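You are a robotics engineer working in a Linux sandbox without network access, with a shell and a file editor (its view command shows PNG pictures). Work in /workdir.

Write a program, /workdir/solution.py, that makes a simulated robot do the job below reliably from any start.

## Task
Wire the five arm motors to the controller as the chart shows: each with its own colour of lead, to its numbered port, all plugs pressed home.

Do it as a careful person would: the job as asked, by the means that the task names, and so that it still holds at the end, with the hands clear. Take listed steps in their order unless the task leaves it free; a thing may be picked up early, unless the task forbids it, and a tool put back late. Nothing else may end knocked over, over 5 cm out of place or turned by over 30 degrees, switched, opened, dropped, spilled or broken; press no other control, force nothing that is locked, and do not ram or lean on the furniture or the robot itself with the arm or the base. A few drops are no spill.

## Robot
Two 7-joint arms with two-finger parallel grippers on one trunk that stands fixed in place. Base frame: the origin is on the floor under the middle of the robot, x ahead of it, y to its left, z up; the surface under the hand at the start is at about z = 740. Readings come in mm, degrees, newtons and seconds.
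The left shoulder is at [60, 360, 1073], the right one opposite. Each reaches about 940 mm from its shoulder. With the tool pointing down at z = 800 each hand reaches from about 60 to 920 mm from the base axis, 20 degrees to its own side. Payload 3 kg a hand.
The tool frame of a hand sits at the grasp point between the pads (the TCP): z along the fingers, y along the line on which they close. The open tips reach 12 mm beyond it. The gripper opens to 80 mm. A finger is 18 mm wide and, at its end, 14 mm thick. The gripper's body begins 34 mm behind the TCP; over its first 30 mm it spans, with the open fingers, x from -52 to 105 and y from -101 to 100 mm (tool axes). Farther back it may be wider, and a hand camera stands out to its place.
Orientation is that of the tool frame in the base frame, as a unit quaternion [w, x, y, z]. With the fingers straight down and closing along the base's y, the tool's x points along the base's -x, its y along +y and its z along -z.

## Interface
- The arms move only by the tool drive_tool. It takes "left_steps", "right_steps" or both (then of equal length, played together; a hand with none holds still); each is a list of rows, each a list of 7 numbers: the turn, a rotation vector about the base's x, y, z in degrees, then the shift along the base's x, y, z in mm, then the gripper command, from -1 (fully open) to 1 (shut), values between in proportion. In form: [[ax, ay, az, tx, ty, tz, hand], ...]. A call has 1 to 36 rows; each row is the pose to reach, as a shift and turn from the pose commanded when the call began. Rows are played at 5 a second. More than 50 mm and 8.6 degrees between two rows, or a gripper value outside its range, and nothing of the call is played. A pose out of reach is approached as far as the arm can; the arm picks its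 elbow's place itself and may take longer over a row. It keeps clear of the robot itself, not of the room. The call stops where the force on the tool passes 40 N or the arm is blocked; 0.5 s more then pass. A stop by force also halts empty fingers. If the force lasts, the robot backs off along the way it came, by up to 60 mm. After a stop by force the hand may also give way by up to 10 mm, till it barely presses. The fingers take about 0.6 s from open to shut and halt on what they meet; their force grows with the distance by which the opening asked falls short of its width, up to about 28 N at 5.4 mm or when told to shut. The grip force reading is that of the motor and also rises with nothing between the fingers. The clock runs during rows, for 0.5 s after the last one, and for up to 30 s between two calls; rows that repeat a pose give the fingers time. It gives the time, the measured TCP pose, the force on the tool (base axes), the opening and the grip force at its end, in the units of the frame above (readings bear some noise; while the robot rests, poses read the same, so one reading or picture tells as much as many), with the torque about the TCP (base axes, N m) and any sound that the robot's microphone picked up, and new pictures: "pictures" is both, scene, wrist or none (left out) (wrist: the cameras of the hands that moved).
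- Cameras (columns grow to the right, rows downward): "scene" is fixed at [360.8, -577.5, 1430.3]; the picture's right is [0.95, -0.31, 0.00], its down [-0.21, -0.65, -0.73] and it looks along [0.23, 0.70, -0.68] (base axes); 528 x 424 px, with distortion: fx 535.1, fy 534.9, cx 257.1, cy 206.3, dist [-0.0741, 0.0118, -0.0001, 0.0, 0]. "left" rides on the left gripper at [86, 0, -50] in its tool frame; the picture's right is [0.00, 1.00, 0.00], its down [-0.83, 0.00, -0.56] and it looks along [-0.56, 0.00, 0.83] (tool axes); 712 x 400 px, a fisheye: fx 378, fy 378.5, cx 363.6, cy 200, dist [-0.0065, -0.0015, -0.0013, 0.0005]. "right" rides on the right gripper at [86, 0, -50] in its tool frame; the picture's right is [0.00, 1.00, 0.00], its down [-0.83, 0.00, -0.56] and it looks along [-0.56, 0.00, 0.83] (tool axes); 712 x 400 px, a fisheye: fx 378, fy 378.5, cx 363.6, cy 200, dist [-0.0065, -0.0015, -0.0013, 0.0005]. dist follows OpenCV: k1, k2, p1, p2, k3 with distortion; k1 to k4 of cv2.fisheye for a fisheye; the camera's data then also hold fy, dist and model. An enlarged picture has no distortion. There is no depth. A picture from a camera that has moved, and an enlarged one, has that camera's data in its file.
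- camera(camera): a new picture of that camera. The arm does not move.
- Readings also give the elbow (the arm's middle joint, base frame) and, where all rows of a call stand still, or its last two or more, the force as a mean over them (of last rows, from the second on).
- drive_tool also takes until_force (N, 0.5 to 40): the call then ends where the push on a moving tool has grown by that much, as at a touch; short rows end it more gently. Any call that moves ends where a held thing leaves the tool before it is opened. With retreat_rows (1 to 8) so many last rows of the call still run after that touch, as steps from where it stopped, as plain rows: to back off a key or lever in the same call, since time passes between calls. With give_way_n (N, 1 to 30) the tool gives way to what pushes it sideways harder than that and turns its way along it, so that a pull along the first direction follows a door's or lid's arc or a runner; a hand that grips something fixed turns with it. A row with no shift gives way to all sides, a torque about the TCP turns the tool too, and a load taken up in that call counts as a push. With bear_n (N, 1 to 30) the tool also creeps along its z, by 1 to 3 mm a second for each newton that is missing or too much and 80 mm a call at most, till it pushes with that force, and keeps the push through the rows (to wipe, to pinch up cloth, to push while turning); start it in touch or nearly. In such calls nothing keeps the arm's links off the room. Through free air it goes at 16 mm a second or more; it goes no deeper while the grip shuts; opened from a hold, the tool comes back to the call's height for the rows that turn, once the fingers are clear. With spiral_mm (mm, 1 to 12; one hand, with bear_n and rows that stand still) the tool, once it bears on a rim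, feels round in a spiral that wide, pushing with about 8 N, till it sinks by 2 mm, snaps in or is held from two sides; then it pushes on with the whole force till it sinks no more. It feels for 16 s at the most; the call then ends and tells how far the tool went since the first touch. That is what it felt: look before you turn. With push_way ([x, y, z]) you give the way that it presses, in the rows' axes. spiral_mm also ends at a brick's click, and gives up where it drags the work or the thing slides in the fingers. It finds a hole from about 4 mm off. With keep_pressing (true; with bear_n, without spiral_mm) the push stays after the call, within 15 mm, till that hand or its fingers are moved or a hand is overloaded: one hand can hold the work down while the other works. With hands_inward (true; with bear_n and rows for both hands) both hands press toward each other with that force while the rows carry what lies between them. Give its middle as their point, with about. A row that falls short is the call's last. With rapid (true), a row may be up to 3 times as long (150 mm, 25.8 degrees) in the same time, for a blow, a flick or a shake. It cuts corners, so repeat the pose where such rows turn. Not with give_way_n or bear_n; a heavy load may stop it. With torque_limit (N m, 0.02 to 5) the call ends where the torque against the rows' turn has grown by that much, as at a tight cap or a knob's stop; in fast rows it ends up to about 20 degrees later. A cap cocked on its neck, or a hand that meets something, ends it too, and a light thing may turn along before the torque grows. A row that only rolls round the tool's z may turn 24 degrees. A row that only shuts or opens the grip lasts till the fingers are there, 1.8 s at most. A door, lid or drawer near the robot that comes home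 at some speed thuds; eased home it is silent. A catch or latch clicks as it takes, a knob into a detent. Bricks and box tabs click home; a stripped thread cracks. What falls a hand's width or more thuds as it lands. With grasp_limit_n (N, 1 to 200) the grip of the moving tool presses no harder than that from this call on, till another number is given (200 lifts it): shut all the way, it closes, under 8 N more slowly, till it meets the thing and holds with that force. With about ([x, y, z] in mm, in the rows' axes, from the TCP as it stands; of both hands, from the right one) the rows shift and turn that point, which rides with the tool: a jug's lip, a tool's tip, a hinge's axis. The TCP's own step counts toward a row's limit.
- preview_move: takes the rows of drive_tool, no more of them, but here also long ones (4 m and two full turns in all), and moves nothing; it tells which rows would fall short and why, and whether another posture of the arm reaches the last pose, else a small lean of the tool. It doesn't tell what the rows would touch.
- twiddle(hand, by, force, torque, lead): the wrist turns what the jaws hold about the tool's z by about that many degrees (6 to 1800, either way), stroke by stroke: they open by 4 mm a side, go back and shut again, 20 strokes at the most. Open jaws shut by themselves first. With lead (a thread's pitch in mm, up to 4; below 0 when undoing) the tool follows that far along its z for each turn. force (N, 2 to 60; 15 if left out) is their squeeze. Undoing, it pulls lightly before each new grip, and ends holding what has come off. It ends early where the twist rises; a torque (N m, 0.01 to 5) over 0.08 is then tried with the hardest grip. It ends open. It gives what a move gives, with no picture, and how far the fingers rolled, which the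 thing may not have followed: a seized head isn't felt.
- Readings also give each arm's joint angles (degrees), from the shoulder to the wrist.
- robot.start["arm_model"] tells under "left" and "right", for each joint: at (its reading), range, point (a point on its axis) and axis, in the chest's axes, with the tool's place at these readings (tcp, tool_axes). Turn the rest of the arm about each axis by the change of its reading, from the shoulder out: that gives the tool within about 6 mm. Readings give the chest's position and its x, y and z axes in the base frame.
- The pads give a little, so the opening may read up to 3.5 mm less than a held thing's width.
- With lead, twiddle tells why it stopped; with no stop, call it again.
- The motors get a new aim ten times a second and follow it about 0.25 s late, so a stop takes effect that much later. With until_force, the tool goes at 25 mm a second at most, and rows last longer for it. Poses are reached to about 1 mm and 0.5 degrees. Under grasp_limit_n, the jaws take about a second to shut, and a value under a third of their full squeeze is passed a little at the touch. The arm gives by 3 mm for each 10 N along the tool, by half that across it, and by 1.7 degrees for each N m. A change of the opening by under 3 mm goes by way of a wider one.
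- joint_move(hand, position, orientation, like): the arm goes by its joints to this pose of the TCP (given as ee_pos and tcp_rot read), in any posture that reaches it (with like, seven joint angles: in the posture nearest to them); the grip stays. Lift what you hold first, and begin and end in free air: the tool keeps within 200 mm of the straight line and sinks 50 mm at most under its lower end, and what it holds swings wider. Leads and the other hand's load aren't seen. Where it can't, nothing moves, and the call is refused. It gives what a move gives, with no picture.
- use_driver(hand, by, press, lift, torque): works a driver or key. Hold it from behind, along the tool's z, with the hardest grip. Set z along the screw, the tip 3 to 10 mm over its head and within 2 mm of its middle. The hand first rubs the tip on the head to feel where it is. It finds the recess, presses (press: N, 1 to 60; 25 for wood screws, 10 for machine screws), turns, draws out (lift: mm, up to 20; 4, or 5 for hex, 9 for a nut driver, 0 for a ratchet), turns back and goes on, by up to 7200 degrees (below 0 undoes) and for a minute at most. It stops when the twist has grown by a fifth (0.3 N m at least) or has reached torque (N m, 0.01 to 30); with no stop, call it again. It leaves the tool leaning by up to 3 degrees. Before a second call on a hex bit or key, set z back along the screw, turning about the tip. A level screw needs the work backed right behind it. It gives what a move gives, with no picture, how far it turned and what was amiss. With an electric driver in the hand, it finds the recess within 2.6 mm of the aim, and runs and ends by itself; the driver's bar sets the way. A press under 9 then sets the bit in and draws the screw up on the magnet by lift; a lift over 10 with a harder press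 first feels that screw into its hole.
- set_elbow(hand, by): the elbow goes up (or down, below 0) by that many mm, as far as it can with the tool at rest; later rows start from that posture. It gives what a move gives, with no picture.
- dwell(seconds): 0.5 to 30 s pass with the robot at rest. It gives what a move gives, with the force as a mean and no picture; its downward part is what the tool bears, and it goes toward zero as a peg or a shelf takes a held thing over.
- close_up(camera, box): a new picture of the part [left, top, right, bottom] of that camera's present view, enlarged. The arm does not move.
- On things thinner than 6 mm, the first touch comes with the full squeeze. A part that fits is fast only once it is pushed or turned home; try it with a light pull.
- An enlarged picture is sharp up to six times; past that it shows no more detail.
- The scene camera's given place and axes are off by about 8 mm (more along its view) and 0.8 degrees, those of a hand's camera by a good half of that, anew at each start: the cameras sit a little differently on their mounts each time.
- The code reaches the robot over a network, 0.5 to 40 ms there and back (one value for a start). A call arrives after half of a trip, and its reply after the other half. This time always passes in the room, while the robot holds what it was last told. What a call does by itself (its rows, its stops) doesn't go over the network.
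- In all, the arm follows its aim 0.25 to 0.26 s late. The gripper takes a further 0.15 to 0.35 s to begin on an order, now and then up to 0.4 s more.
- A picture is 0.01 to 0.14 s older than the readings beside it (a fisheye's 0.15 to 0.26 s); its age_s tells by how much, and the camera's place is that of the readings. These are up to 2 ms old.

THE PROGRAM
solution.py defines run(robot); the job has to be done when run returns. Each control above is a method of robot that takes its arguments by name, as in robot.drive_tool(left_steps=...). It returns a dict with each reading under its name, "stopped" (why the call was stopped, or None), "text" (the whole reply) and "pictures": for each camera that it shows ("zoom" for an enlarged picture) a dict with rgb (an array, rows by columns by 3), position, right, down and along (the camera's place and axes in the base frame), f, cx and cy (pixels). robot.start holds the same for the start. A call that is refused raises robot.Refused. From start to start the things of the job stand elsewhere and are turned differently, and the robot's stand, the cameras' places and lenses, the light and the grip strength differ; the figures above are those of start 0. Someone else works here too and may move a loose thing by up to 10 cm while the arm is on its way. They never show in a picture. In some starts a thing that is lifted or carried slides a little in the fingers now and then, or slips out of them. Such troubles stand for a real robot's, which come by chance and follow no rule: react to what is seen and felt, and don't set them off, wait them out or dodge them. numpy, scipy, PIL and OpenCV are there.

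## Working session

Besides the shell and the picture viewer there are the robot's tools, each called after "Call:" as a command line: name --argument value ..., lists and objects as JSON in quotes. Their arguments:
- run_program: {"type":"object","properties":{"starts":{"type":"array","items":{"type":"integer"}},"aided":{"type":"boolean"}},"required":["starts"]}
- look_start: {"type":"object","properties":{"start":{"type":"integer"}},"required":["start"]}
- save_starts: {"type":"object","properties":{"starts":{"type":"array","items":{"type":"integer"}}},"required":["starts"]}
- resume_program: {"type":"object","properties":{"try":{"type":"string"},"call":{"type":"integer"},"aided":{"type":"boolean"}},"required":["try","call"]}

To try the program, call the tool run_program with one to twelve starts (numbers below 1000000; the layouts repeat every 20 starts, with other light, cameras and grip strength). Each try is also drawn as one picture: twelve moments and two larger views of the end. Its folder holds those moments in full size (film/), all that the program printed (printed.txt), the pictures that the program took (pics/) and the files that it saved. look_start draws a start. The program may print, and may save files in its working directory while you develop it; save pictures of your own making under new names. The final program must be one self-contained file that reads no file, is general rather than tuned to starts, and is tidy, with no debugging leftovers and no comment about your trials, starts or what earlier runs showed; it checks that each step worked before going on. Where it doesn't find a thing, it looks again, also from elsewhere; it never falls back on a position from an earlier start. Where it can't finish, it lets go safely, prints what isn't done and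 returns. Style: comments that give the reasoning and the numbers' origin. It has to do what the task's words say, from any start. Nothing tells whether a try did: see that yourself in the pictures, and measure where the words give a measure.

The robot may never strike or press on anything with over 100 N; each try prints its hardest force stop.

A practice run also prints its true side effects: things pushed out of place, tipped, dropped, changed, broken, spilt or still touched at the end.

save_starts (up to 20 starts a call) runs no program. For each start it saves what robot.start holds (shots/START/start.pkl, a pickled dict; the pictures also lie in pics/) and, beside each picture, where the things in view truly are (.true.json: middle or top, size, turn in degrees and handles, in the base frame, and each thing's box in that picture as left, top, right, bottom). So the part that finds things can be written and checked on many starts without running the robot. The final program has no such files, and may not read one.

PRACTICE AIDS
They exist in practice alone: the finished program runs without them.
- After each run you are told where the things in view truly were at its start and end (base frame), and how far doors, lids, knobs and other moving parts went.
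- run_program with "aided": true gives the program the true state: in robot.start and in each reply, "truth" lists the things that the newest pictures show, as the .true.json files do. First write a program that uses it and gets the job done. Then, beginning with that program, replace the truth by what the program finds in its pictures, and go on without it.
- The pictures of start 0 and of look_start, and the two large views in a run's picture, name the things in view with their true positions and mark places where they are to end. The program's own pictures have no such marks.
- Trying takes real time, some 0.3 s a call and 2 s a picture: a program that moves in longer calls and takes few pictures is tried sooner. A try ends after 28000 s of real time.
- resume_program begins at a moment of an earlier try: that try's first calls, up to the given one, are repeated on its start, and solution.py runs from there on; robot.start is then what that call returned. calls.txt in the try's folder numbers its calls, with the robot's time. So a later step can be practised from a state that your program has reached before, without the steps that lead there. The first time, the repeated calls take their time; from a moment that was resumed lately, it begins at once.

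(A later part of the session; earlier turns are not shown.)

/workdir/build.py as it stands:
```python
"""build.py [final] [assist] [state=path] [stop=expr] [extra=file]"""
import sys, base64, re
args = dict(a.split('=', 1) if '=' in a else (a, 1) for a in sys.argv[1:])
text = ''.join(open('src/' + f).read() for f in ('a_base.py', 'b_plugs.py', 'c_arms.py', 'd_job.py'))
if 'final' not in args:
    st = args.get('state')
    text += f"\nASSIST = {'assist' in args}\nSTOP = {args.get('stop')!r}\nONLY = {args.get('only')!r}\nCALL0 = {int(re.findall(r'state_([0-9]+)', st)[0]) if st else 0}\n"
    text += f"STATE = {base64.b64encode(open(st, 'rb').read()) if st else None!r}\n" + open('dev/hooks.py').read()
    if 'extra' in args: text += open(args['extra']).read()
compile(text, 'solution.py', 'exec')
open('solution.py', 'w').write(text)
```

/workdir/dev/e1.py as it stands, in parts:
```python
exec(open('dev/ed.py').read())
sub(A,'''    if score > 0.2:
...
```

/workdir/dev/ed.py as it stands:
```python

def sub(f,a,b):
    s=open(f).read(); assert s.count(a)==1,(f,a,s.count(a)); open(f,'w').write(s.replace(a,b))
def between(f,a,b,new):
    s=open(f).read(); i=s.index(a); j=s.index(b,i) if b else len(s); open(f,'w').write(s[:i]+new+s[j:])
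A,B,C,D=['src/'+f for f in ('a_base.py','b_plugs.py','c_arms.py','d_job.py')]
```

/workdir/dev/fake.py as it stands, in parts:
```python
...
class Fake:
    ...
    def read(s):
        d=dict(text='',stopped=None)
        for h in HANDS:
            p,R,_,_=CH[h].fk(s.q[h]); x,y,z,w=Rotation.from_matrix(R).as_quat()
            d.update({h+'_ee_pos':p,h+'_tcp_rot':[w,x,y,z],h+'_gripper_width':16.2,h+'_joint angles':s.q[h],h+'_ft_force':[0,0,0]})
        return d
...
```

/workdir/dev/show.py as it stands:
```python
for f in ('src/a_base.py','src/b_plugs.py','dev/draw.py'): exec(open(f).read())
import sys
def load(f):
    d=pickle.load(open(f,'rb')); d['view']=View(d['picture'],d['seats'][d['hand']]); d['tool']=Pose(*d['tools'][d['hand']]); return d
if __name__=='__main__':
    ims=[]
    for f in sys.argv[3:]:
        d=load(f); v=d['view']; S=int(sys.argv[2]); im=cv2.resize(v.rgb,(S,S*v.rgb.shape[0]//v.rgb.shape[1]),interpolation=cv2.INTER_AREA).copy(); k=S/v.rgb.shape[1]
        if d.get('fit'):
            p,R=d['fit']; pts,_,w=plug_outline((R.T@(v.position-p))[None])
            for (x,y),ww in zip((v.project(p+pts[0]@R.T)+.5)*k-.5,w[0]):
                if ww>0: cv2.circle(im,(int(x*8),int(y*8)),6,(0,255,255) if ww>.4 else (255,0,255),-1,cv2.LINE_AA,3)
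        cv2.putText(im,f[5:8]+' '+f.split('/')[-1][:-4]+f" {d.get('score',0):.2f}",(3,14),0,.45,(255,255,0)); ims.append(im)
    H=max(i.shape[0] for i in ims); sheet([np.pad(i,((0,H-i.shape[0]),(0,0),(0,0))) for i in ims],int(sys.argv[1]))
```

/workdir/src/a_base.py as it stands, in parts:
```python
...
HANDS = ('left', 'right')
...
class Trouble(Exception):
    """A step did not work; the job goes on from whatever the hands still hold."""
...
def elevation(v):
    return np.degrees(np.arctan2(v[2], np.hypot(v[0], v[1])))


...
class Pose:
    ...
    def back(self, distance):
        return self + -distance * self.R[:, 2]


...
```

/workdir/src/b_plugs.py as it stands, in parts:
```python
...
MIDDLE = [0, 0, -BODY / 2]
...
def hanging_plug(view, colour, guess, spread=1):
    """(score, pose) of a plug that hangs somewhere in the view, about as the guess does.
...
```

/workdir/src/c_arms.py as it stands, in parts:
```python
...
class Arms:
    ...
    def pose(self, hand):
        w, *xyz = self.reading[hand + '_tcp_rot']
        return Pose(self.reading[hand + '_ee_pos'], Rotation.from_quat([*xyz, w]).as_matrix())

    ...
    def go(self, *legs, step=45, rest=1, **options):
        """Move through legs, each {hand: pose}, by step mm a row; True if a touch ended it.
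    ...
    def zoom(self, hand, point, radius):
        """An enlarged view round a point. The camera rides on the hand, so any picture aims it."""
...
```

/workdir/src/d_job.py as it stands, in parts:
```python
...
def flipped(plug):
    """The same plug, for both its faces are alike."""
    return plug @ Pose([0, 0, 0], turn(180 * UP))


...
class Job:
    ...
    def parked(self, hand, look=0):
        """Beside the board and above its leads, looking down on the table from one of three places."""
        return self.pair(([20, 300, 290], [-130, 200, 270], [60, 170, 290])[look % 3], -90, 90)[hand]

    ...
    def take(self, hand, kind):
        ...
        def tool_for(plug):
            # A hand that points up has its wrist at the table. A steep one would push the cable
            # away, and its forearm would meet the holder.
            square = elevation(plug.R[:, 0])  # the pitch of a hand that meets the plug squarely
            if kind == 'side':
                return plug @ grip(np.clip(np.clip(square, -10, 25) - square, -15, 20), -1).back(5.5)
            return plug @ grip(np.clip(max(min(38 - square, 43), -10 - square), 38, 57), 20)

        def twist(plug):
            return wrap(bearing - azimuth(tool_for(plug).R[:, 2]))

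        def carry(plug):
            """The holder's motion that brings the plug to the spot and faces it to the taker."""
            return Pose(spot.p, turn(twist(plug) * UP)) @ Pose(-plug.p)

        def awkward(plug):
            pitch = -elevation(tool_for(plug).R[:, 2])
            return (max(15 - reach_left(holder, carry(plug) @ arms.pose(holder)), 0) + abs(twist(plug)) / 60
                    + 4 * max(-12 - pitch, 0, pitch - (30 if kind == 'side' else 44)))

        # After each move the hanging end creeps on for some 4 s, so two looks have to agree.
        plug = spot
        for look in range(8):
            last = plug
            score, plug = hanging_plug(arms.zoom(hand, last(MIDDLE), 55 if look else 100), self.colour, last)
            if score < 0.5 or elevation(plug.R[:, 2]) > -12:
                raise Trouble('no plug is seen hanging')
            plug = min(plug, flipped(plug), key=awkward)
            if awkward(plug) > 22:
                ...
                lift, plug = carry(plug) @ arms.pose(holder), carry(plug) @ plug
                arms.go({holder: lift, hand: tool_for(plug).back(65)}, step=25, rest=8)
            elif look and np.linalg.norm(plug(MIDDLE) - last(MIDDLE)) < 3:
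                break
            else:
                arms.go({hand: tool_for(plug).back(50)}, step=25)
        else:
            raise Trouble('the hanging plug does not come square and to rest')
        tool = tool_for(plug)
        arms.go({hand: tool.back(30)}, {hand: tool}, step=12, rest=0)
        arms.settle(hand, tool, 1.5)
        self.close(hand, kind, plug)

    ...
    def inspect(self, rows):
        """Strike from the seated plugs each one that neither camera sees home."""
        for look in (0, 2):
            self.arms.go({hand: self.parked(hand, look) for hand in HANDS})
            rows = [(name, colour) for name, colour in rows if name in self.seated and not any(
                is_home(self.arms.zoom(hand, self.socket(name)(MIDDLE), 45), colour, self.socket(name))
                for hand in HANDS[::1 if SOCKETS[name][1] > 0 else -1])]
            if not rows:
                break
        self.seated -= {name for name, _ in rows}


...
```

```bash
cd /workdir && sed -E 's/ F\[[^]]*\]//g; s/ +/ /g' runs/024_start26/log.txt | cut -c1-170 | tail -n +18 | grep -v "lying\|hang #" | head -100; python3 dev/show.py 3 400 runs/024_start21/09[01]_home*.pkl runs/024_start23/080_home*.pkl
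```

```text
 #25 t48.1 n16 l [466.6, -67.0, 1248.6] w16.3 q[ 23 -7 20 106 10 62 -21] e317 r [450.6, -70.5, 983.4] w53.9 q[ 2 11 10 146 102 88 -165] e-341
 #27 t50.8 n2 r [460.7, -61.9, 989.9] w53.9 q[ 3 10 11 143 99 84 -163] e-339
 #29 t54.8 n8 r [457.5, -11.3, 988.9] w53.9 q[ 7 12 14 141 105 80 -164] e-322
 #30 t56.5 n1 r [457.6, -11.3, 989.4] w16.6 q[ 7 12 14 141 105 80 -164] e-325
STEP #30 t56.5 white {'left': 'any', 'right': 'side'} [] 23:24:10
 #31 t60.7 n18 l [451.1, 109.3, 1119.3] w16.3 q[ 27 -23 -3 141 39 53 -87] e387 r [452.3, -49.6, 1100.6] w16.6 q[ 1 -12 36 125 7 65 -57] e-314
 #32 t61.8 n1 l [451.2, 109.4, 1119.2] w40.1 q[ 27 -23 -4 141 39 53 -87] e386
STEP #32 t61.8 white {'left': None, 'right': 'any'} [] 23:24:25
 #33 t65.7 n17 l [451.9, 131.9, 1047.8] w54.2 q[ 33 -14 -23 150 80 64 -133] e390 r [449.7, -63.0, 1247.7] w16.6 q[ 1 -10 36 101 -2 93 -54] e-312
 #35 t72.3 n15 l [451.2, 69.6, 993.7] w54.2 q[ 36 5 -23 147 102 83 -167] e324 r [432.9, 4.2, 1239.2] w16.6 q[ 5 -5 40 97 -6 91 -61] e-304
 wide
REGROUP #36 t72.3 white setbacks 1 afresh False {'left': None, 'right': 'any'} []
 #37 t80.1 n1 l [451.2, 69.6, 993.7] w34.0 q[ 36 5 -23 147 102 83 -167] e324
 #38 t84.4 n19 l [601.9, 240.8, 1080.7] w34.0 q[ 25 1 -13 116 0 63 -78] e341
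 #39 t86.0 n0 joint_move l [601.8, 240.8, 1080.8] w34.0 q[ 25 1 -13 116 0 63 -78] e342
 #40 t87.5 n0 joint_move r [433.0, 4.2, 1239.6] w16.6 q[ 28 -4 19 97 -8 91 -59] e-312
STEP #40 t87.5 white {'left': None, 'right': 'any'} [] 23:25:28
 #41 t92.2 n21 l [450.9, 132.3, 1048.0] w54.1 q[ 32 -14 -22 150 80 64 -133] e386 r [477.9, -55.8, 1249.2] w16.6 q[ 24 -6 14 99 -8 89 -76] e-324
 #43 t97.5 n7 l [450.6, 67.4, 1011.9] w54.1 q[ 37 -6 -18 148 95 62 -144] e352
 #45 t101.0 n6 l [446.4, 73.6, 1013.1] w54.1 q[ 38 -10 -15 152 101 52 -148] e362
 #47 t105.0 n8 l [452.8, 25.6, 994.7] w54.1 q[ 41 -4 -11 147 113 50 -154] e331
 #48 t105.7 n1 l [454.0, 26.8, 995.8] w54.1 q[ 41 -3 -12 147 112 51 -153] e336
 #49 t107.0 n1 l [453.9, 26.8, 995.6] w16.4 q[ 41 -3 -12 147 112 51 -153] e336
STEP #49 t107.0 white {'left': 'side', 'right': 'any'} [] 23:26:13
 #50 t109.6 n10 l [452.1, 0.1, 1039.7] w15.9 q[ 42 -7 -8 140 81 42 -118] e342 r [451.7, -109.8, 1180.6] w16.6 q[ 24 -23 2 129 21 66 -72] e-375
 #51 t110.7 n1 r [451.7, -109.7, 1180.6] w40.7 q[ 24 -23 2 129 21 66 -72] e-375
 held #52 0.83 moved [0.8 0.3 1. ] [ 0. -1.3 0.3] c [ 452.5 -9.9 1042.6] yaw 0 tilt 34 | true [452.0, -9.0, 1042.0] yaw 0 tilt 34
 #53 t113.3 n9 r [452.3, -27.3, 1067.8] w40.7 q[ 33 -12 2 139 44 41 -86] e-349
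 #54 t115.2 n7 {'until_force': 7} r [452.9, -18.7, 1054.9] w40.7 q[ 34 -10 2 139 46 40 -88] e-345
 #55 t116.3 n1 r [452.5, -18.7, 1055.0] w16.0 q[ 34 -10 2 139 46 40 -88] e-345
 #56 t117.5 n1 l [452.1, 0.5, 1039.6] w44.2 q[ 42 -7 -8 140 81 42 -118] e336
 #57 t119.2 n6 l [452.5, 49.0, 1073.9] w44.2 q[ 39 -15 -10 144 72 47 -113] e372 r [451.3, -63.3, 1123.2] w16.0 q[ 30 -20 0 138 39 50 -83] e-375
 #58 t120.7 n0 joint_move l [452.7, 49.1, 1074.5] w44.2 q[ 15 -15 12 143 76 52 -115] e344
STEP #58 t120.7 white {'left': None, 'right': 'rear'} [] 23:26:48
 #59 t124.8 n18 l [409.0, 37.3, 1247.9] w54.2 q[ 18 -38 13 145 88 47 -97] e381 r [425.5, -59.2, 1398.1] w16.0 q[ 31 -10 -1 83 20 104 -80] e-346
 #61 t133.3 n25 l [423.9, -31.5, 1240.6] w54.2 q[ 17 -27 22 135 77 40 -92] e351 r [432.6, -124.5, 1394.4] w16.0 q[ 31 7 1 57 0 136 -179] e-298
 #63 t138.9 n16 l [426.5, -30.5, 1242.6] w54.2 q[ 14 -27 24 134 76 41 -80] e347 r [405.3, -113.0, 1395.7] w16.0 q[ 29 -2 -1 69 14 129 -141] e-325
 #65 t141.5 n2 l [428.3, -44.6, 1235.3] w54.2 q[ 14 -24 25 132 74 43 -80] e342
 #67 t145.3 n8 l [438.7, -86.1, 1208.7] w54.2 q[ 16 -16 28 129 78 36 -83] e328
 #68 t146.0 n1 l [437.1, -85.6, 1208.5] w54.2 q[ 16 -17 28 129 79 35 -84] e329
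 #69 t147.5 n1 l [437.3, -85.4, 1208.4] w16.5 q[ 16 -17 28 129 79 35 -84] e329
STEP #69 t147.5 white {'left': 'slant', 'right': 'rear'} [] 23:27:52
 held #70 0.78 moved [ 0.1 0.3 -0.5] [ 0.2 0.6 -0. ] c [ 437.4 -88. 1196.9] yaw 14 tilt 12 | true [437.0, -88.0, 1197.0] yaw 13 tilt 14
 held #71 0.74 moved [-0.5 -0.1 1.6] [0.1 1.3 0. ] c [ 398.6 -112.5 1380.3] yaw 87 tilt 19 | true [399.0, -113.0, 1381.0] yaw 87 tilt 20
 #72 t155.7 n36 l [533.7, 4.7, 870.1] w16.5 q[ 15 23 20 126 126 26 -155] e281 r [688.5, -58.1, 836.3] w16.0 q[26 42 0 92 -1 44 26] e-242
 #73 t156.4 n1 l [533.5, 4.6, 870.0] w16.5 q[ 15 23 20 126 126 26 -155] e281 r [688.4, -58.1, 836.5] w16.0 q[26 42 0 92 -1 44 26] e-242
 held #74 0.70 moved [-1.3 0.5 0.8] [0.1 0. 0. ] c [691.2 -57.7 819. ] yaw -90 tilt 0 | true [689.0, -58.0, 820.0] yaw -89 tilt 2
 #75 t158.2 n5 r [687.7, -60.1, 825.2] w16.0 q[26 43 0 93 -1 43 26] e-241
 #76 t161.4 n13 {'until_force': 17} r [688.8, -59.6, 814.5] w16.0 q[25 44 0 92 -1 42 26] e-242
 NOTE #76 ['heard: snap']
 #77 t162.1 n1 r [688.8, -59.6, 814.5] w16.0 q[25 44 0 92 -1 42 26] e-239
 #78 t163.0 n1 r [688.0, -59.2, 813.1] w30.2 q[25 44 0 92 -1 42 26] e-238
STEP #78 t163.0 white {'left': 'slant', 'right': None} ['3'] 23:28:42
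 #79 t170.2 n30 l [580.6, -184.5, 839.8] w16.5 q[ 99 72 -58 95 28 15 53] e37 r [601.3, -358.7, 1079.8] w30.2 q[ 2 -1 -2 119 0 63 -90] e-364
 held #80 0.75 moved [-0.4 -0.1 0.1] [-0.1 -6.4 0.2] c [ 580.2 -184.2 828.1] yaw 90 tilt 6 | true [580.0, -184.0, 828.0] yaw 89 tilt 2
 #81 t172.2 n6 l [583.2, -183.6, 818.9] w16.5 q[ 94 70 -52 93 28 17 49] e39
 #82 t175.3 n13 {'until_force': 17} l [583.3, -183.8, 810.0] w16.5 q[ 93 71 -52 92 28 16 50] e41
 NOTE #82 ['heard: snap']
 #83 t176.0 n1 l [583.4, -183.9, 810.0] w16.5 q[ 93 71 -52 92 28 16 50] e42
 #84 t177.6 n1 l [583.5, -183.9, 810.0] w29.5 q[ 93 71 -52 92 28 16 50] e42
 #85 t180.1 n10 l [542.0, -183.7, 983.3] w29.5 q[ 90 44 -51 89 27 53 36] e104
 #86 t184.2 n18 l [602.7, 241.5, 1078.2] w29.5 q[ 65 2 -53 116 2 63 -79] e334 r [600.9, -360.4, 1079.4] w30.2 q[ 2 -1 -2 119 0 63 -90] e-364
 home #87 white [ 581.4 -183.6 790.2] True
 home #88 white [690.3 -59.5 790.2] True
stopped by hook
END #88 t184.2 real 449s cpu 46s ['3', 'GRIPPER']
```

View /workdir/m.png

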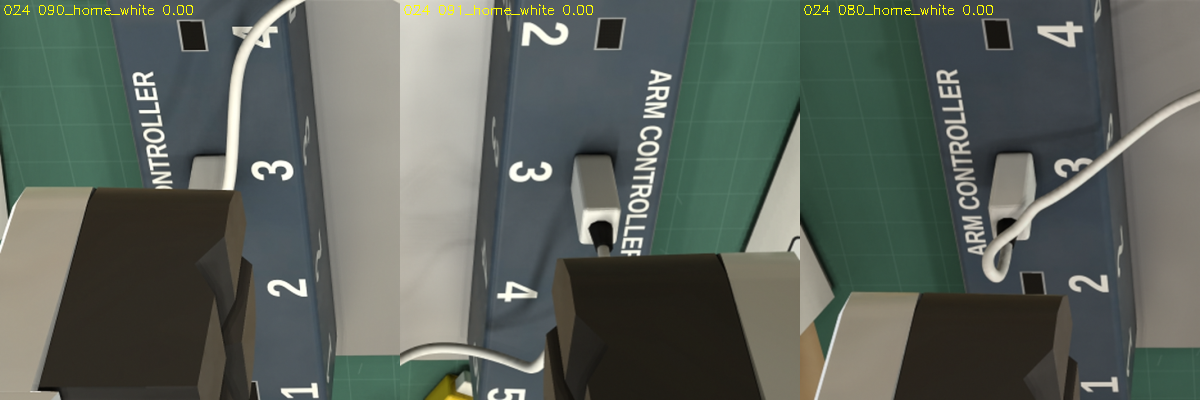

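```bash
cd /workdir && python3 - <<'EOF'
import re,glob
for f in sorted(glob.glob('runs/02[0-4]*/log.txt')):
    last={}
    for l in open(f):
        for m in re.finditer(r'([lr]) \[[^\]]*\] F\[[^\]]*\] w[\d.]+ q\[([^\]]*)\]',l):
            if 'joint_move' in l: print(f[5:16],l.split()[0],m[1],last[m[1]],'->',m[2])
            last[m[1]]=m[2]
EOF
grep -n "joint_move" runs/024_start26/calls.txt | head -3; grep -h "joint_move\|like" runs/021_start21/calls.txt | head -3; grep -h " e-\?[0-9]" runs/024*/log.txt | grep -o " l .* e[0-9]*" | grep -o "e[0-9][0-9]*" | sort | tail -3
```

```text
024_start21 #15 l  20  -1 -13 118   0  63 -83 ->  20  -1 -13 118   0  63 -83
024_start21 #16 r  25  -1 -20 118   0  63 -84 ->  25  -1 -20 118   0  63 -84
024_start21 #42 l  27  -1 -19 118   0  63 -82 ->  27  -1 -19 118   0  62 -82
024_start21 #60 l   46  -16  -18  144   71   44 -113 ->   16  -15   11  144   76   51 -115
024_start21 #61 r  40 -20 -10 140  40  47 -84 ->  20 -20   8 139  47  52 -89
024_start23 #15 r  18   8 -19 108   3  65 -92 -> -11   8  12 108  -2  65 -89
024_start23 #33 l  34 -18 -11 137  36  53 -87 ->  11 -18  10 136  44  57 -92
024_start26 #15 r  36  -2 -35 119  -2  63 -89 -> -10  -2  10 119   0  63 -90
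024_start26 #39 l  25   1 -13 116   0  63 -78 ->  25   1 -13 116   0  63 -78
024_start26 #40 r   5  -5  40  97  -6  91 -61 ->  28  -4  19  97  -8  91 -59
024_start26 #58 l   39  -15  -10  144   72   47 -113 ->   15  -15   12  143   76   52 -115
024_start28 #15 r  17   7 -17 109   2  65 -91 -> -11   7  12 109  -2  65 -88
15:15 19.5 s joint_move
39:39 86.0 s joint_move
40:40 87.5 s joint_move
65 116.3 s joint_move
115 214.4 s joint_move
208 424.9 s joint_move
e55
e58
e99
```

```bash
cd /workdir && cat > /tmp/p.py <<'EOF'
exec(open('dev/ed.py').read())
between(D,'        # After each move the hanging end creeps','        tool = tool_for(plug)\n','''        # After each move the hanging end swings or creeps for 4 to 8 s, so two looks have to agree.
        plug, near = spot, False
        for _ in range(9):
            last, guess = plug, plug if near else spot
            score, plug = hanging_plug(arms.zoom(hand, guess(MIDDLE), 55 if near else 100), self.colour, guess)
            if score < 0.5 or elevation(plug.R[:, 2]) > -12:
                raise Trouble('no plug is seen hanging')
            shift = np.linalg.norm(plug(MIDDLE) - last(MIDDLE))
            if shift > 40 and not near:
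                continue
            plug = min(plug, flipped(plug), key=awkward)
            if awkward(plug) > 22:
                raise Trouble('the plug hangs too crooked')
            # The taker itself follows a twist of up to 17.
            if abs(twist(plug)) > 17 or np.linalg.norm(plug.p - spot.p) > 50:
                lift, plug = carry(plug) @ arms.pose(holder), carry(plug) @ plug
                arms.go({holder: lift, hand: tool_for(plug).back(65)}, step=25, rest=8)
            elif near and shift < 3:
                break
            else:
                arms.go({hand: tool_for(plug).back(50)}, step=25)
            near = True
        else:
            raise Trouble('the hanging plug does not come square and to rest')
''')
sub(D,"([20, 300, 290], [-130, 200, 270], [60, 170, 290])","([50, 300, 290], [-130, 200, 270], [70, 170, 290])")
sub(D,'''        for look in (0, 2):
            self.arms.go(''','''        self.arms.opening = dict.fromkeys(HANDS, 80)
        for look in (0, 2):
            self.arms.go(''')
EOF
python3 /tmp/p.py; python3 build.py "stop=t>1000"
```

```text
(no output)
```

Call:
run_program --starts '[40,46]' --aided true

```text
start 40: the program ran to its end; ended at 1009 s after 515 calls; force stops 1, the hardest at 42 N; side effects: none; picture: runs/025_start40/film.png
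truly, at the start (base frame, mm): red motor lead middle [683.0, 361.0, 743.0]; red plug middle [641.0, 287.0, 746.0], turned -14.0 degrees; red plug middle [684.0, 276.0, 746.0], turned -15.0 degrees; yellow motor lead middle [700.0, -257.0, 743.0]; yellow plug middle [644.0, -193.0, 746.0], turned 26.0 degrees; yellow plug middle [684.0, -174.0, 746.0], turned 26.0 degrees; green motor lead middle [503.0, 362.0, 743.0]; green plug middle [510.0, 277.0, 746.0], turned 21.0 degrees; green plug middle [552.0, 293.0, 746.0], turned 20.0 degrees; blue motor lead middle [529.0, -159.0, 743.0]; blue plug middle [465.0, -104.0, 746.0], turned 35.0 degrees; blue plug middle [501.0, -79.0, 746.0], turned 35.0 degrees; white motor lead middle [779.0, 315.0, 743.0]; white plug middle [777.0, 230.0, 746.0], turned 14.0 degrees; white plug middle [820.0, 240.0, 746.0], turned 14.0 degrees; rumpled club t-shirt middle [610.0, -471.0, 777.0]
truly, at the end (base frame, mm): red motor lead middle [675.0, 366.0, 743.0]; red plug middle [640.0, 290.0, 746.0], turned -10.0 degrees; red plug middle [670.0, 284.0, 746.0], turned -19.0 degrees; yellow motor lead middle [644.0, 49.0, 824.0]; yellow plug middle [690.0, -22.0, 798.0], turned 90.0 degrees; yellow plug middle [582.0, 102.0, 798.0], turned -90.0 degrees; green motor lead middle [631.0, 102.0, 821.0]; green plug middle [690.0, 164.0, 798.0], turned -91.0 degrees; green plug middle [581.0, 40.0, 798.0], turned -90.0 degrees; blue motor lead middle [644.0, -28.0, 857.0]; blue plug middle [581.0, -22.0, 798.0], turned 91.0 degrees; blue plug middle [690.0, -84.0, 798.0], turned 90.0 degrees; white motor lead middle [631.0, -25.0, 821.0]; white plug middle [690.0, 40.0, 798.0], turned -90.0 degrees; white plug middle [581.0, -84.0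, 798.0], turned -90.0 degrees; rumpled club t-shirt middle [610.0, -471.0, 777.0]
 t771.8 red setbacks 2 afresh False {'left': None, 'right': None} ['5', 'SHOULDER', '3', 'ELBOW', 'WRIST', 'GRIPPER', '1', '4']
red lead: no plug of it is in sight and in reach
REGROUP #391 t781.2 red setbacks 3 afresh True {'left': None, 'right': None} ['5', 'SHOULDER', '3', 'ELBOW', 'WRIST', 'GRIPPER', '1', '4']
red lead: the hand touched something
REGROUP #402 t805.9 red setbacks 4 afresh False {'left': None, 'right': None} ['5', 'SHOULDER', '3', 'ELBOW', 'WRIST', 'GRIPPER', '1', '4']
red lead: the hand touched something
REGROUP #413 t828.7 red setbacks 5 afresh False {'left': None, 'right': None} ['5', 'SHOULDER', '3', 'ELBOW', 'WRIST', 'GRIPPER', '1', '4']
red lead: no plug of it is in sight and in reach
REGROUP #420 t837.7 red setbacks 6 afresh True {'left': None, 'right': None} ['5', 'SHOULDER', '3', 'ELBOW', 'WRIST', 'GRIPPER', '1', '4']
red lead: the hand touched something
REGROUP #431 t863.3 red setbacks 7 afresh False {'left': None, 'right': None} ['5', 'SHOULDER', '3', 'ELBOW', 'WRIST', 'GRIPPER', '1', '4']
red lead: the hand touched something
REGROUP #442 t885.8 red setbacks 8 afresh False {'left': None, 'right': None} ['5', 'SHOULDER', '3', 'ELBOW', 'WRIST', 'GRIPPER', '1', '4']
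red lead: no plug of it is in sight and in reach
REGROUP #449 t894.8 red setbacks 9 afresh True {'left': None, 'right': None} ['5', 'SHOULDER', '3', 'ELBOW', 'WRIST', 'GRIPPER', '1', '4']
  home #457 green [581.   40.4 789.8] False
  home #461 white [690.   40.2 789.8] False
red lead: the hand touched something
REGROUP #471 t923.3 red setbacks 1 afresh False {'left': None, 'right': None} ['5', 'SHOULDER', '3', 'ELBOW', 'WRIST', 'GRIPPER', '1', '4']
red lead: the hand touched something
REGROUP #482 t945.2 red setbacks 2 afresh False {'left': None, 'right': None} ['5', 'SHOULDER', '3', 'ELBOW', 'WRIST', 'GRIPPER', '1', '4']
red lead: no plug of it is in sight and in reach
REGROUP #489 t954.1 red setbacks 3 afresh True {'left': None, 'right': None} ['5', 'SHOULDER', '3', 'ELBOW', 'WRIST', 'GRIPPER', '1', '4']
red lead: the hand touched something
REGROUP #500 t979.5 red setbacks 4 afresh False {'left': None, 'right': None} ['5', 'SHOULDER', '3', 'ELBOW', 'WRIST', 'GRIPPER', '1', '4']
red lead: the hand touched something
REGROUP #511 t1001.5 red setbacks 5 afresh False {'left': None, 'right': None} ['5', 'SHOULDER', '3', 'ELBOW', 'WRIST', 'GRIPPER', '1', '4']
stopped by hook
END #515 t1008.5 real 1881s cpu 254s ['1', '3', '4', '5', 'ELBOW', 'GRIPPER', 'SHOULDER', 'WRIST']

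start 46: the program ran to its end; ended at 726 s after 367 calls; force stops 0; side effects: none; picture: runs/025_start46/film.png
truly, at the start (base frame, mm): red motor lead middle [626.0, 261.0, 744.0]; red plug middle [632.0, 182.0, 746.0], turned 24.0 degrees; red plug middle [671.0, 184.0, 746.0], turned 16.0 degrees; yellow motor lead middle [708.0, -384.0, 743.0]; yellow plug middle [654.0, -318.0, 746.0], turned 24.0 degrees; yellow plug middle [695.0, -300.0, 746.0], turned 24.0 degrees; green motor lead middle [574.0, 241.0, 745.0]; green plug middle [542.0, 158.0, 746.0], turned -8.0 degrees; green plug middle [586.0, 161.0, 746.0], turned -8.0 degrees; blue motor lead middle [595.0, -353.0, 743.0]; blue plug middle [560.0, -275.0, 746.0], turned 9.0 degrees; blue plug middle [604.0, -268.0, 746.0], turned 9.0 degrees; white motor lead middle [730.0, 288.0, 743.0]; white plug middle [710.0, 206.0, 746.0], turned 2.0 degrees; white plug middle [754.0, 207.0, 746.0], turned 2.0 degrees; rumpled club t-shirt middle [610.0, -571.0, 777.0]
truly, at the end (base frame, mm): red motor lead middle [616.0, 18.0, 850.0]; red plug middle [690.0, 2.0, 798.0], turned -91.0 degrees; red plug middle [582.0, 64.0, 798.0], turned -90.0 degrees; yellow motor lead middle [650.0, -45.0, 846.0]; yellow plug middle [581.0, 2.0, 798.0], turned 89.0 degrees; yellow plug middle [690.0, -122.0, 798.0], turned 90.0 degrees; green motor lead middle [624.0, 9.0, 842.0]; green plug middle [690.0, 64.0, 798.0], turned -91.0 degrees; green plug middle [582.0, -60.0, 798.0], turned -90.0 degrees; blue motor lead middle [621.0, -151.0, 837.0]; blue plug middle [690.0, -184.0, 798.0], turned 90.0 degrees; blue plug middle [580.0, -122.0, 799.0], turned 89.0 degrees; white motor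 lead middle [646.0, -133.0, 832.0]; white plug middle [690.0, -59.0, 798.0], turned -90.0 degrees; white plug middle [580.0, -184.0, 798.0], turned 90.0 degrees; wiring chart middle [908.0, -98.0, 873.0], turned -93.0 degrees
  calibrated (array([581.3, -59.9, 789.9]), np.float64(0.07), {'left': array([-2.3,  4.7, -4.5, -0. ,  0.2,  0.1]), 'right': array([ 2. ,  3.4, -0.9, -0.1, -0.1, -0.3])}) from [573.3 -60.  790. ] in 3.3s
  chart [814.6 -94.2 739.9] WAr2 SHy4 ELg1 WRb5 GRw3
   NOTE #129 ['the left tool went since the first touch: [-0.8, -1.0, -7.4]', 'heard: snap', 'stopped in row 2 (left hand): it sank and bears again, or is held from two sides; the commanded pose is now the measured one']
white lead: the plug hangs too crooked
REGROUP #184 t358.0 white setbacks 1 afresh False {'left': None, 'right': 'rear'} ['SHOULDER', '4', '1', 'ELBOW']
white lead: the hanging plug does not come square and to rest
REGROUP #205 t425.6 white setbacks 2 afresh False {'left': None, 'right': 'rear'} ['SHOULDER', '4', '1', 'ELBOW']
  home #353 yellow [581.2   2.1 789.9] False
  home #356 green [581.3 -59.9 789.9] False
  home #363 blue [ 581.4 -121.9  789.9] False
  home #364 blue [ 581.4 -121.9  789.9] False
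Done: SHOULDER by the yellow lead to port 4
Done: ELBOW by the green lead to port 1
Done: GRIPPER by the white lead to port 3
Done: WAIST by the red lead to port 2
Done: WRIST by the blue lead to port 5
END #367 t726.0 real 1678s cpu 165s ['1', '2', '3', '4', '5', 'ELBOW', 'GRIPPER', 'SHOULDER', 'WAIST', 'WRIST']
```

```bash
cd /workdir && cat > dev/lg.sh <<'EOF'
#!/bin/bash
# lg.sh run from to
awk -v a=$2 -v b=$3 '{ if (match($0,/#[0-9]+/)) n=substr($0,RSTART+1,RLENGTH-1)+0; if (n>=a && n<=b) print }' runs/$1/log.txt | sed -E "${F:-s/ F\[[^]]*\]//g}; s/ +/ /g; s/\[ /[/g; s/'//g; s/, /,/g; s/\[(SHOULDER|ELBOW|WRIST|GRIPPER|WAIST|[1-5])(,[A-Z1-5]+)*\]//" | cut -c1-${W:-200}
EOF
chmod +x dev/lg.sh; grep -h "^STEP\|^REGROUP\|NOTE" runs/025_start40/log.txt | grep -v "heard: snap'\]" | sed -E "s/'//g; s/\[(SHOULDER|ELBOW|WRIST|GRIPPER|WAIST|[1-5])(, [A-Z1-5]+)*\]//" | cut -c1-170 | head -70; head -30 runs/025_start40/printed.txt | grep -v REGROUP | cut -c1-200
```

```text
STEP #13 t9.8 yellow {left: None, right: None} [] 23:32:24
STEP #22 t29.4 yellow {left: None, right: any} [] 23:32:51
STEP #30 t51.1 yellow {left: side, right: any} [] 23:33:43
STEP #32 t56.4 yellow {left: any, right: None} [] 23:33:57
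STEP #43 t85.1 yellow {left: any, right: side} [] 23:35:06
STEP #53 t98.9 yellow {left: rear, right: None} [] 23:35:36
STEP #62 t121.9 yellow {left: rear, right: slant} [] 23:36:29
   NOTE #69 ["stopped in row 11 (left hand): the force on the tool changed by as much as was asked; the commanded pose now lies on the rows line, as far along as the tool
   NOTE #70 [the left tool went since the first touch: [0.4, 0.3, -4.2], heard: snap, stopped in row 2 (left hand): it sank and bears again, or is held from two sides; th
STEP #72 t143.6 yellow {left: None, right: slant}  23:37:39
   NOTE #77 [heard: snap, "stopped in row 11 (right hand): the force on the tool changed by as much as was asked; the commanded pose now lies on the rows line, as far alo
STEP #80 t159.4 green {left: None, right: None}  23:38:13
STEP #89 t177.5 green {left: any, right: None}  23:39:04
STEP #97 t201.2 green {left: any, right: side}  23:39:59
STEP #105 t213.2 green {left: rear, right: None}  23:40:30
STEP #113 t234.7 green {left: rear, right: slant}  23:41:14
   NOTE #125 ["stopped in row 9 (left hand): the force on the tool changed by as much as was asked; the commanded pose now lies on the rows line, as far along as the tool
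   NOTE #126 [the left tool went since the first touch: [-5.5, -1.4, -7.8], heard: snap, stopped in row 2 (left hand): it sank and bears again, or is held from two sides;
STEP #128 t261.9 green {left: None, right: slant}  23:42:14
STEP #139 t280.8 white {left: None, right: None}  23:42:56
STEP #149 t308.0 white {left: any, right: None}  23:43:32
STEP #157 t331.2 white {left: any, right: side}  23:44:21
STEP #166 t344.9 white {left: rear, right: None}  23:44:50
STEP #174 t366.6 white {left: rear, right: slant}  23:45:34
   NOTE #186 [stopped in row 6 (left hand): the force on the tool passed its limit at 42 N (the readings are from after the stop); the commanded pose is now the measured 
REGROUP #187 t383.4 white setbacks 1 afresh False {left: rear, right: slant} 
STEP #190 t390.9 white {left: rear, right: None}  23:46:45
STEP #198 t413.6 white {left: rear, right: slant}  23:47:35
   NOTE #204 ["stopped in row 10 (left hand): the force on the tool changed by as much as was asked; the commanded pose now lies on the rows line, as far along as the too
   NOTE #205 [the left tool went since the first touch: [-0.2, 0.3, -1.7], heard: snap, stopped in row 2 (left hand): it sank and bears again, or is held from two sides; 
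STEP #207 t429.2 white {left: None, right: slant}  23:48:30
   NOTE #211 [heard: snap, "stopped in row 13 (right hand): the force on the tool changed by as much as was asked; the commanded pose now lies on the rows line, as far al
STEP #214 t445.5 red {left: None, right: None}  23:49:10
   NOTE #222 ["stopped in row 9 (left hand): the force on the tool changed by as much as was asked; the commanded pose now lies on the rows line, as far along as the tool
REGROUP #222 t464.1 red setbacks 1 afresh False {left: None, right: None} 
STEP #226 t470.8 red {left: None, right: None}  23:49:46
   NOTE #233 ["stopped in row 8 (left hand): the force on the tool changed by as much as was asked; the commanded pose now lies on the rows line, as far along as the tool
REGROUP #233 t485.8 red setbacks 2 afresh False {left: None, right: None} 
STEP #237 t492.7 red {left: None, right: None}  23:50:17
REGROUP #240 t494.6 red setbacks 3 afresh True {left: None, right: None} 
STEP #244 t505.7 red {left: None, right: None}  23:50:35
   NOTE #251 ["stopped in row 8 (left hand): the force on the tool changed by as much as was asked; the commanded pose now lies on the rows line, as far along as the tool
REGROUP #251 t519.2 red setbacks 4 afresh False {left: None, right: None} 
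STEP #255 t525.9 red {left: None, right: None}  23:51:06
   NOTE #262 ["stopped in row 9 (left hand): the force on the tool changed by as much as was asked; the commanded pose now lies on the rows line, as far along as the tool
REGROUP #262 t540.9 red setbacks 5 afresh False {left: None, right: None} 
STEP #266 t548.0 red {left: None, right: None}  23:51:36
REGROUP #269 t549.9 red setbacks 6 afresh True {left: None, right: None} 
STEP #273 t561.3 red {left: None, right: None}  23:51:55
   NOTE #280 ["stopped in row 8 (left hand): the force on the tool changed by as much as was asked; the commanded pose now lies on the rows line, as far along as the tool
REGROUP #280 t579.9 red setbacks 7 afresh False {left: None, right: None} 
STEP #284 t586.8 red {left: None, right: None}  23:52:30
   NOTE #291 ["stopped in row 8 (left hand): the force on the tool changed by as much as was asked; the commanded pose now lies on the rows line, as far along as the tool
REGROUP #291 t604.8 red setbacks 8 afresh False {left: None, right: None} 
STEP #295 t612.2 red {left: None, right: None}  23:53:02
REGROUP #298 t614.2 red setbacks 9 afresh True {left: None, right: None} 
STEP #302 t625.6 blue {left: None, right: None}  23:53:21
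STEP #310 t640.5 blue {left: None, right: any}  23:53:42
STEP #318 t661.8 blue {left: side, right: any}  23:54:24
STEP #326 t673.8 blue {left: None, right: rear}  23:54:53
STEP #337 t696.9 blue {left: slant, right: rear}  23:55:41
STEP #346 t710.4 blue {left: slant, right: None}  23:56:16
STEP #365 t731.7 red {left: None, right: None}  23:57:18
   NOTE #373 ["stopped in row 8 (left hand): the force on the tool changed by as much as was asked; the commanded pose now lies on the rows line, as far along as the tool
REGROUP #373 t749.3 red setbacks 1 afresh False {left: None, right: None} 
STEP #377 t756.1 red {left: None, right: None}  23:57:47
   NOTE #384 ["stopped in row 9 (left hand): the force on the tool changed by as much as was asked; the commanded pose now lies on the rows line, as far along as the tool
REGROUP #384 t771.8 red setbacks 2 afresh False {left: None, right: None} 
STEP #388 t779.3 red {left: None, right: None}  23:58:19
REGROUP #391 t781.2 red setbacks 3 afresh True {left: None, right: None} 
  calibrated (array([581. ,  40.4, 789.8]), np.float64(-0.07), {'left': array([-2.7, -0.2,  4. , -0.3, -0.1,  0.2]), 'right': array([ 3.9,  0.9, -3.7, -0.1, -0.1, -0.2])}) from [581.3  33.3 790. ] in 
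  chart [767.7 -22.6 739.8] WAr2 SHy4 ELg1 WRb5 GRw3
   NOTE #70 ['the left tool went since the first touch: [0.4, 0.3, -4.2]', 'heard: snap', 'stopped in row 2 (left hand): it sank and bears again, or is held from two sides; the commanded pose is now t
   NOTE #126 ['the left tool went since the first touch: [-5.5, -1.4, -7.8]', 'heard: snap', 'stopped in row 2 (left hand): it sank and bears again, or is held from two sides; the commanded pose is no
   NOTE #186 ['stopped in row 6 (left hand): the force on the tool passed its limit at 42 N (the readings are from after the stop); the commanded pose is now the measured one']
white lead: stopped in row 6 (left hand): the force on the tool passed its limit at 42 N (the readings are from after the stop); the commanded pose is now the measured one
   NOTE #205 ['the left tool went since the first touch: [-0.2, 0.3, -1.7]', 'heard: snap', 'stopped in row 2 (left hand): it sank and bears again, or is held from two sides; the commanded pose is now
red lead: the hand touched something
red lead: the hand touched something
red lead: no plug of it is in sight and in reach
red lead: the hand touched something
red lead: the hand touched something
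red lead: no plug of it is in sight and in reach
red lead: the hand touched something
red lead: the hand touched something
red lead: no plug of it is in sight and in reach
  home #358 green [581.   40.4 789.8] False
  home #362 white [690.   40.2 789.8] False
red lead: the hand touched something
```

View /workdir/runs/025_start46/film.png

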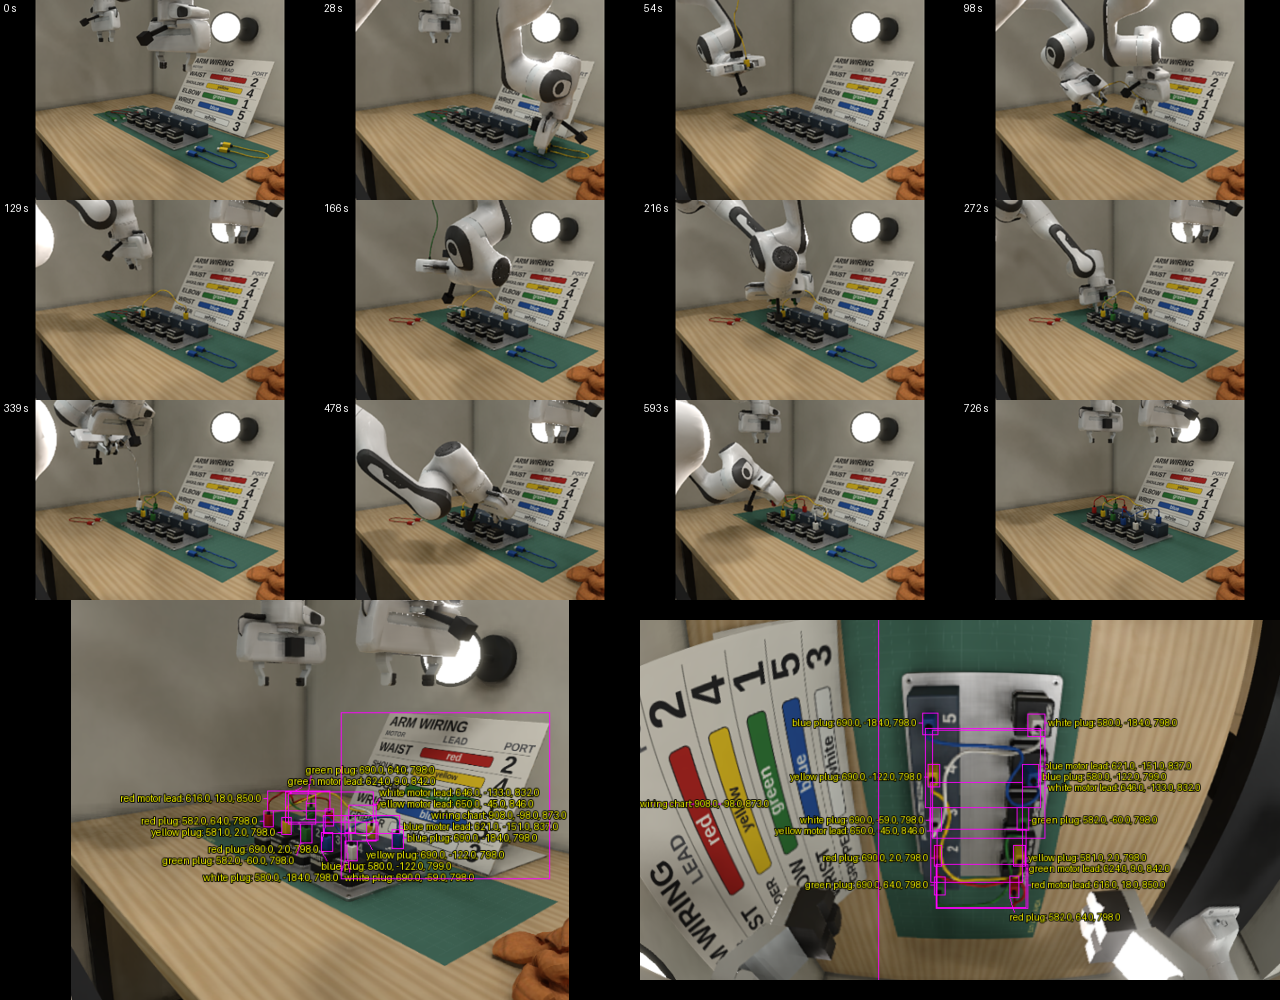

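```bash
cd /workdir && F='s/ q\[[^]]*\]//g' dev/lg.sh 025_start40 214 240 | grep -v NOTE; python3 dev/show.py 2 712 runs/025_start40/21[6-9]_lying_red.pkl runs/025_start40/220_lying_red.pkl runs/025_start40/23[0-1]_lying_red.pkl runs/025_start40/239_lying_red.pkl 2>&1 | tail -1; ls runs/025_start40/2[1-4]*lying*
```

```text
 #214 t445.5 n10 r [537.5,-84.3,980.9] F[-0.3,0.4,-0.8] w30.2 e-122
STEP #214 t445.5 red {left: None,right: None}  23:49:10
 #215 t449.6 n18 l [631.6,340.8,1079.6] F[0.7,-0.5,0.0] w49.9 e356 r [631.0,-259.9,1080.6] F[-0.2,-0.4,-0.4] w50.3 e-254
 #216 t452.6 n0 joint_move r [631.8,-259.9,1080.4] F[-0.1,-0.1,0.4] w50.3 e-342
 lying #217 0.6s [(1.16,641,288,-104),(1.16,669,285,-109)] | true [(641.0,288.0,746.0,-14.0),(669.0,285.0,746.0,-19.0)]
 lying #218 0.2s [] | true [(641.0,288.0,746.0,-14.0),(669.0,285.0,746.0,-19.0)]
 #219 t459.6 n10 l [641.0,292.1,843.5] F[0.3,-0.6,0.0] w32.0 e352 r [630.4,-259.7,1080.9] F[0.1,0.7,-1.0] w50.3 e-343
 lying #220 0.4s [(1.34,641,288,-103),(1.24,669,286,-109)] | true [(641.0,288.0,746.0,-14.0),(669.0,285.0,746.0,-19.0)]
 #221 t461.9 n6 l [642.2,291.4,786.2] F[-0.2,-0.4,0.2] w32.0 e351
 #222 t464.1 n10 {until_force: 7} l [642.7,291.3,764.1] F[0.0,0.6,-0.3] w32.0 e349
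REGROUP #222 t464.1 red setbacks 1 afresh False {left: None,right: None} 
 #223 t465.5 n1 l [642.0,291.7,764.1] F[-0.5,0.1,0.6] w33.9 e349
 #224 t469.0 n15 l [631.2,339.3,1079.7] F[0.1,-0.8,-0.2] w33.9 e360
 #225 t469.9 n1 r [630.4,-259.7,1080.9] F[-0.1,0.1,0.4] w34.4 e-343
 #226 t470.8 n2 r [630.4,-259.7,1080.9] F[0.1,-0.2,-0.1] w34.4 e-343
STEP #226 t470.8 red {left: None,right: None}  23:49:46
 #227 t473.1 n9 l [452.2,240.1,1059.7] F[-0.4,0.4,0.0] w50.2 e345 r [450.6,-159.4,1059.1] F[0.1,0.2,0.8] w50.4 e-350
 lying #228 0.5s [(1.37,641,288,-102),(1.39,667,285,-108)] | true [(641.0,288.0,746.0,-14.0),(668.0,285.0,746.0,-20.0)]
 lying #229 0.3s [] | true [(641.0,288.0,746.0,-14.0),(668.0,285.0,746.0,-20.0)]
 #230 t481.2 n15 l [668.4,289.4,845.2] F[-0.7,0.8,0.3] w32.1 e349 r [630.7,-259.2,1080.3] F[0.2,0.2,-0.4] w50.4 e-342
 lying #231 0.4s [(1.34,668,286,-110),(1.17,641,288,-105)] | true [(641.0,288.0,746.0,-14.0),(668.0,285.0,746.0,-20.0)]
 #232 t483.6 n7 l [669.5,290.0,784.7] F[0.7,0.0,0.7] w32.1 e350
 #233 t485.8 n9 {until_force: 7} l [668.8,290.2,764.2] F[-0.1,-0.4,0.5] w32.1 e352
REGROUP #233 t485.8 red setbacks 2 afresh False {left: None,right: None} 
 #234 t487.2 n1 l [668.8,290.2,764.3] F[0.5,-0.1,-0.6] w34.1 e352
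 #235 t490.7 n15 l [631.9,340.3,1079.2] F[0.0,0.3,0.5] w34.1 e358
 #236 t491.8 n1 r [630.5,-259.1,1080.5] F[-0.7,0.6,0.2] w34.2 e-342
 #237 t492.7 n2 r [630.5,-259.1,1080.5] F[0.1,-0.1,-0.2] w34.2 e-342
STEP #237 t492.7 red {left: None,right: None}  23:50:17
 #238 t494.6 n7 l [652.6,209.7,1081.0] F[0.8,-0.4,-0.3] w50.2 e336 r [651.2,-128.5,1080.0] F[-0.1,0.3,-0.3] w50.4 e-311
 lying #239 0.2s [] | true [(641.0,288.0,746.0,-11.0),(668.0,285.0,746.0,-20.0)]
 lying #240 0.3s [] | true [(641.0,288.0,746.0,-11.0),(668.0,285.0,746.0,-20.0)]
REGROUP #240 t494.6 red setbacks 3 afresh True {left: None,right: None} 
runs/025_start40/217_lying_red.pkl
runs/025_start40/218_lying_red.pkl
runs/025_start40/220_lying_red.pkl
runs/025_start40/228_lying_red.pkl
runs/025_start40/229_lying_red.pkl
runs/025_start40/231_lying_red.pkl
runs/025_start40/239_lying_red.pkl
runs/025_start40/240_lying_red.pkl
runs/025_start40/246_lying_red.pkl
runs/025_start40/247_lying_red.pkl
runs/025_start40/249_lying_red.pkl
```

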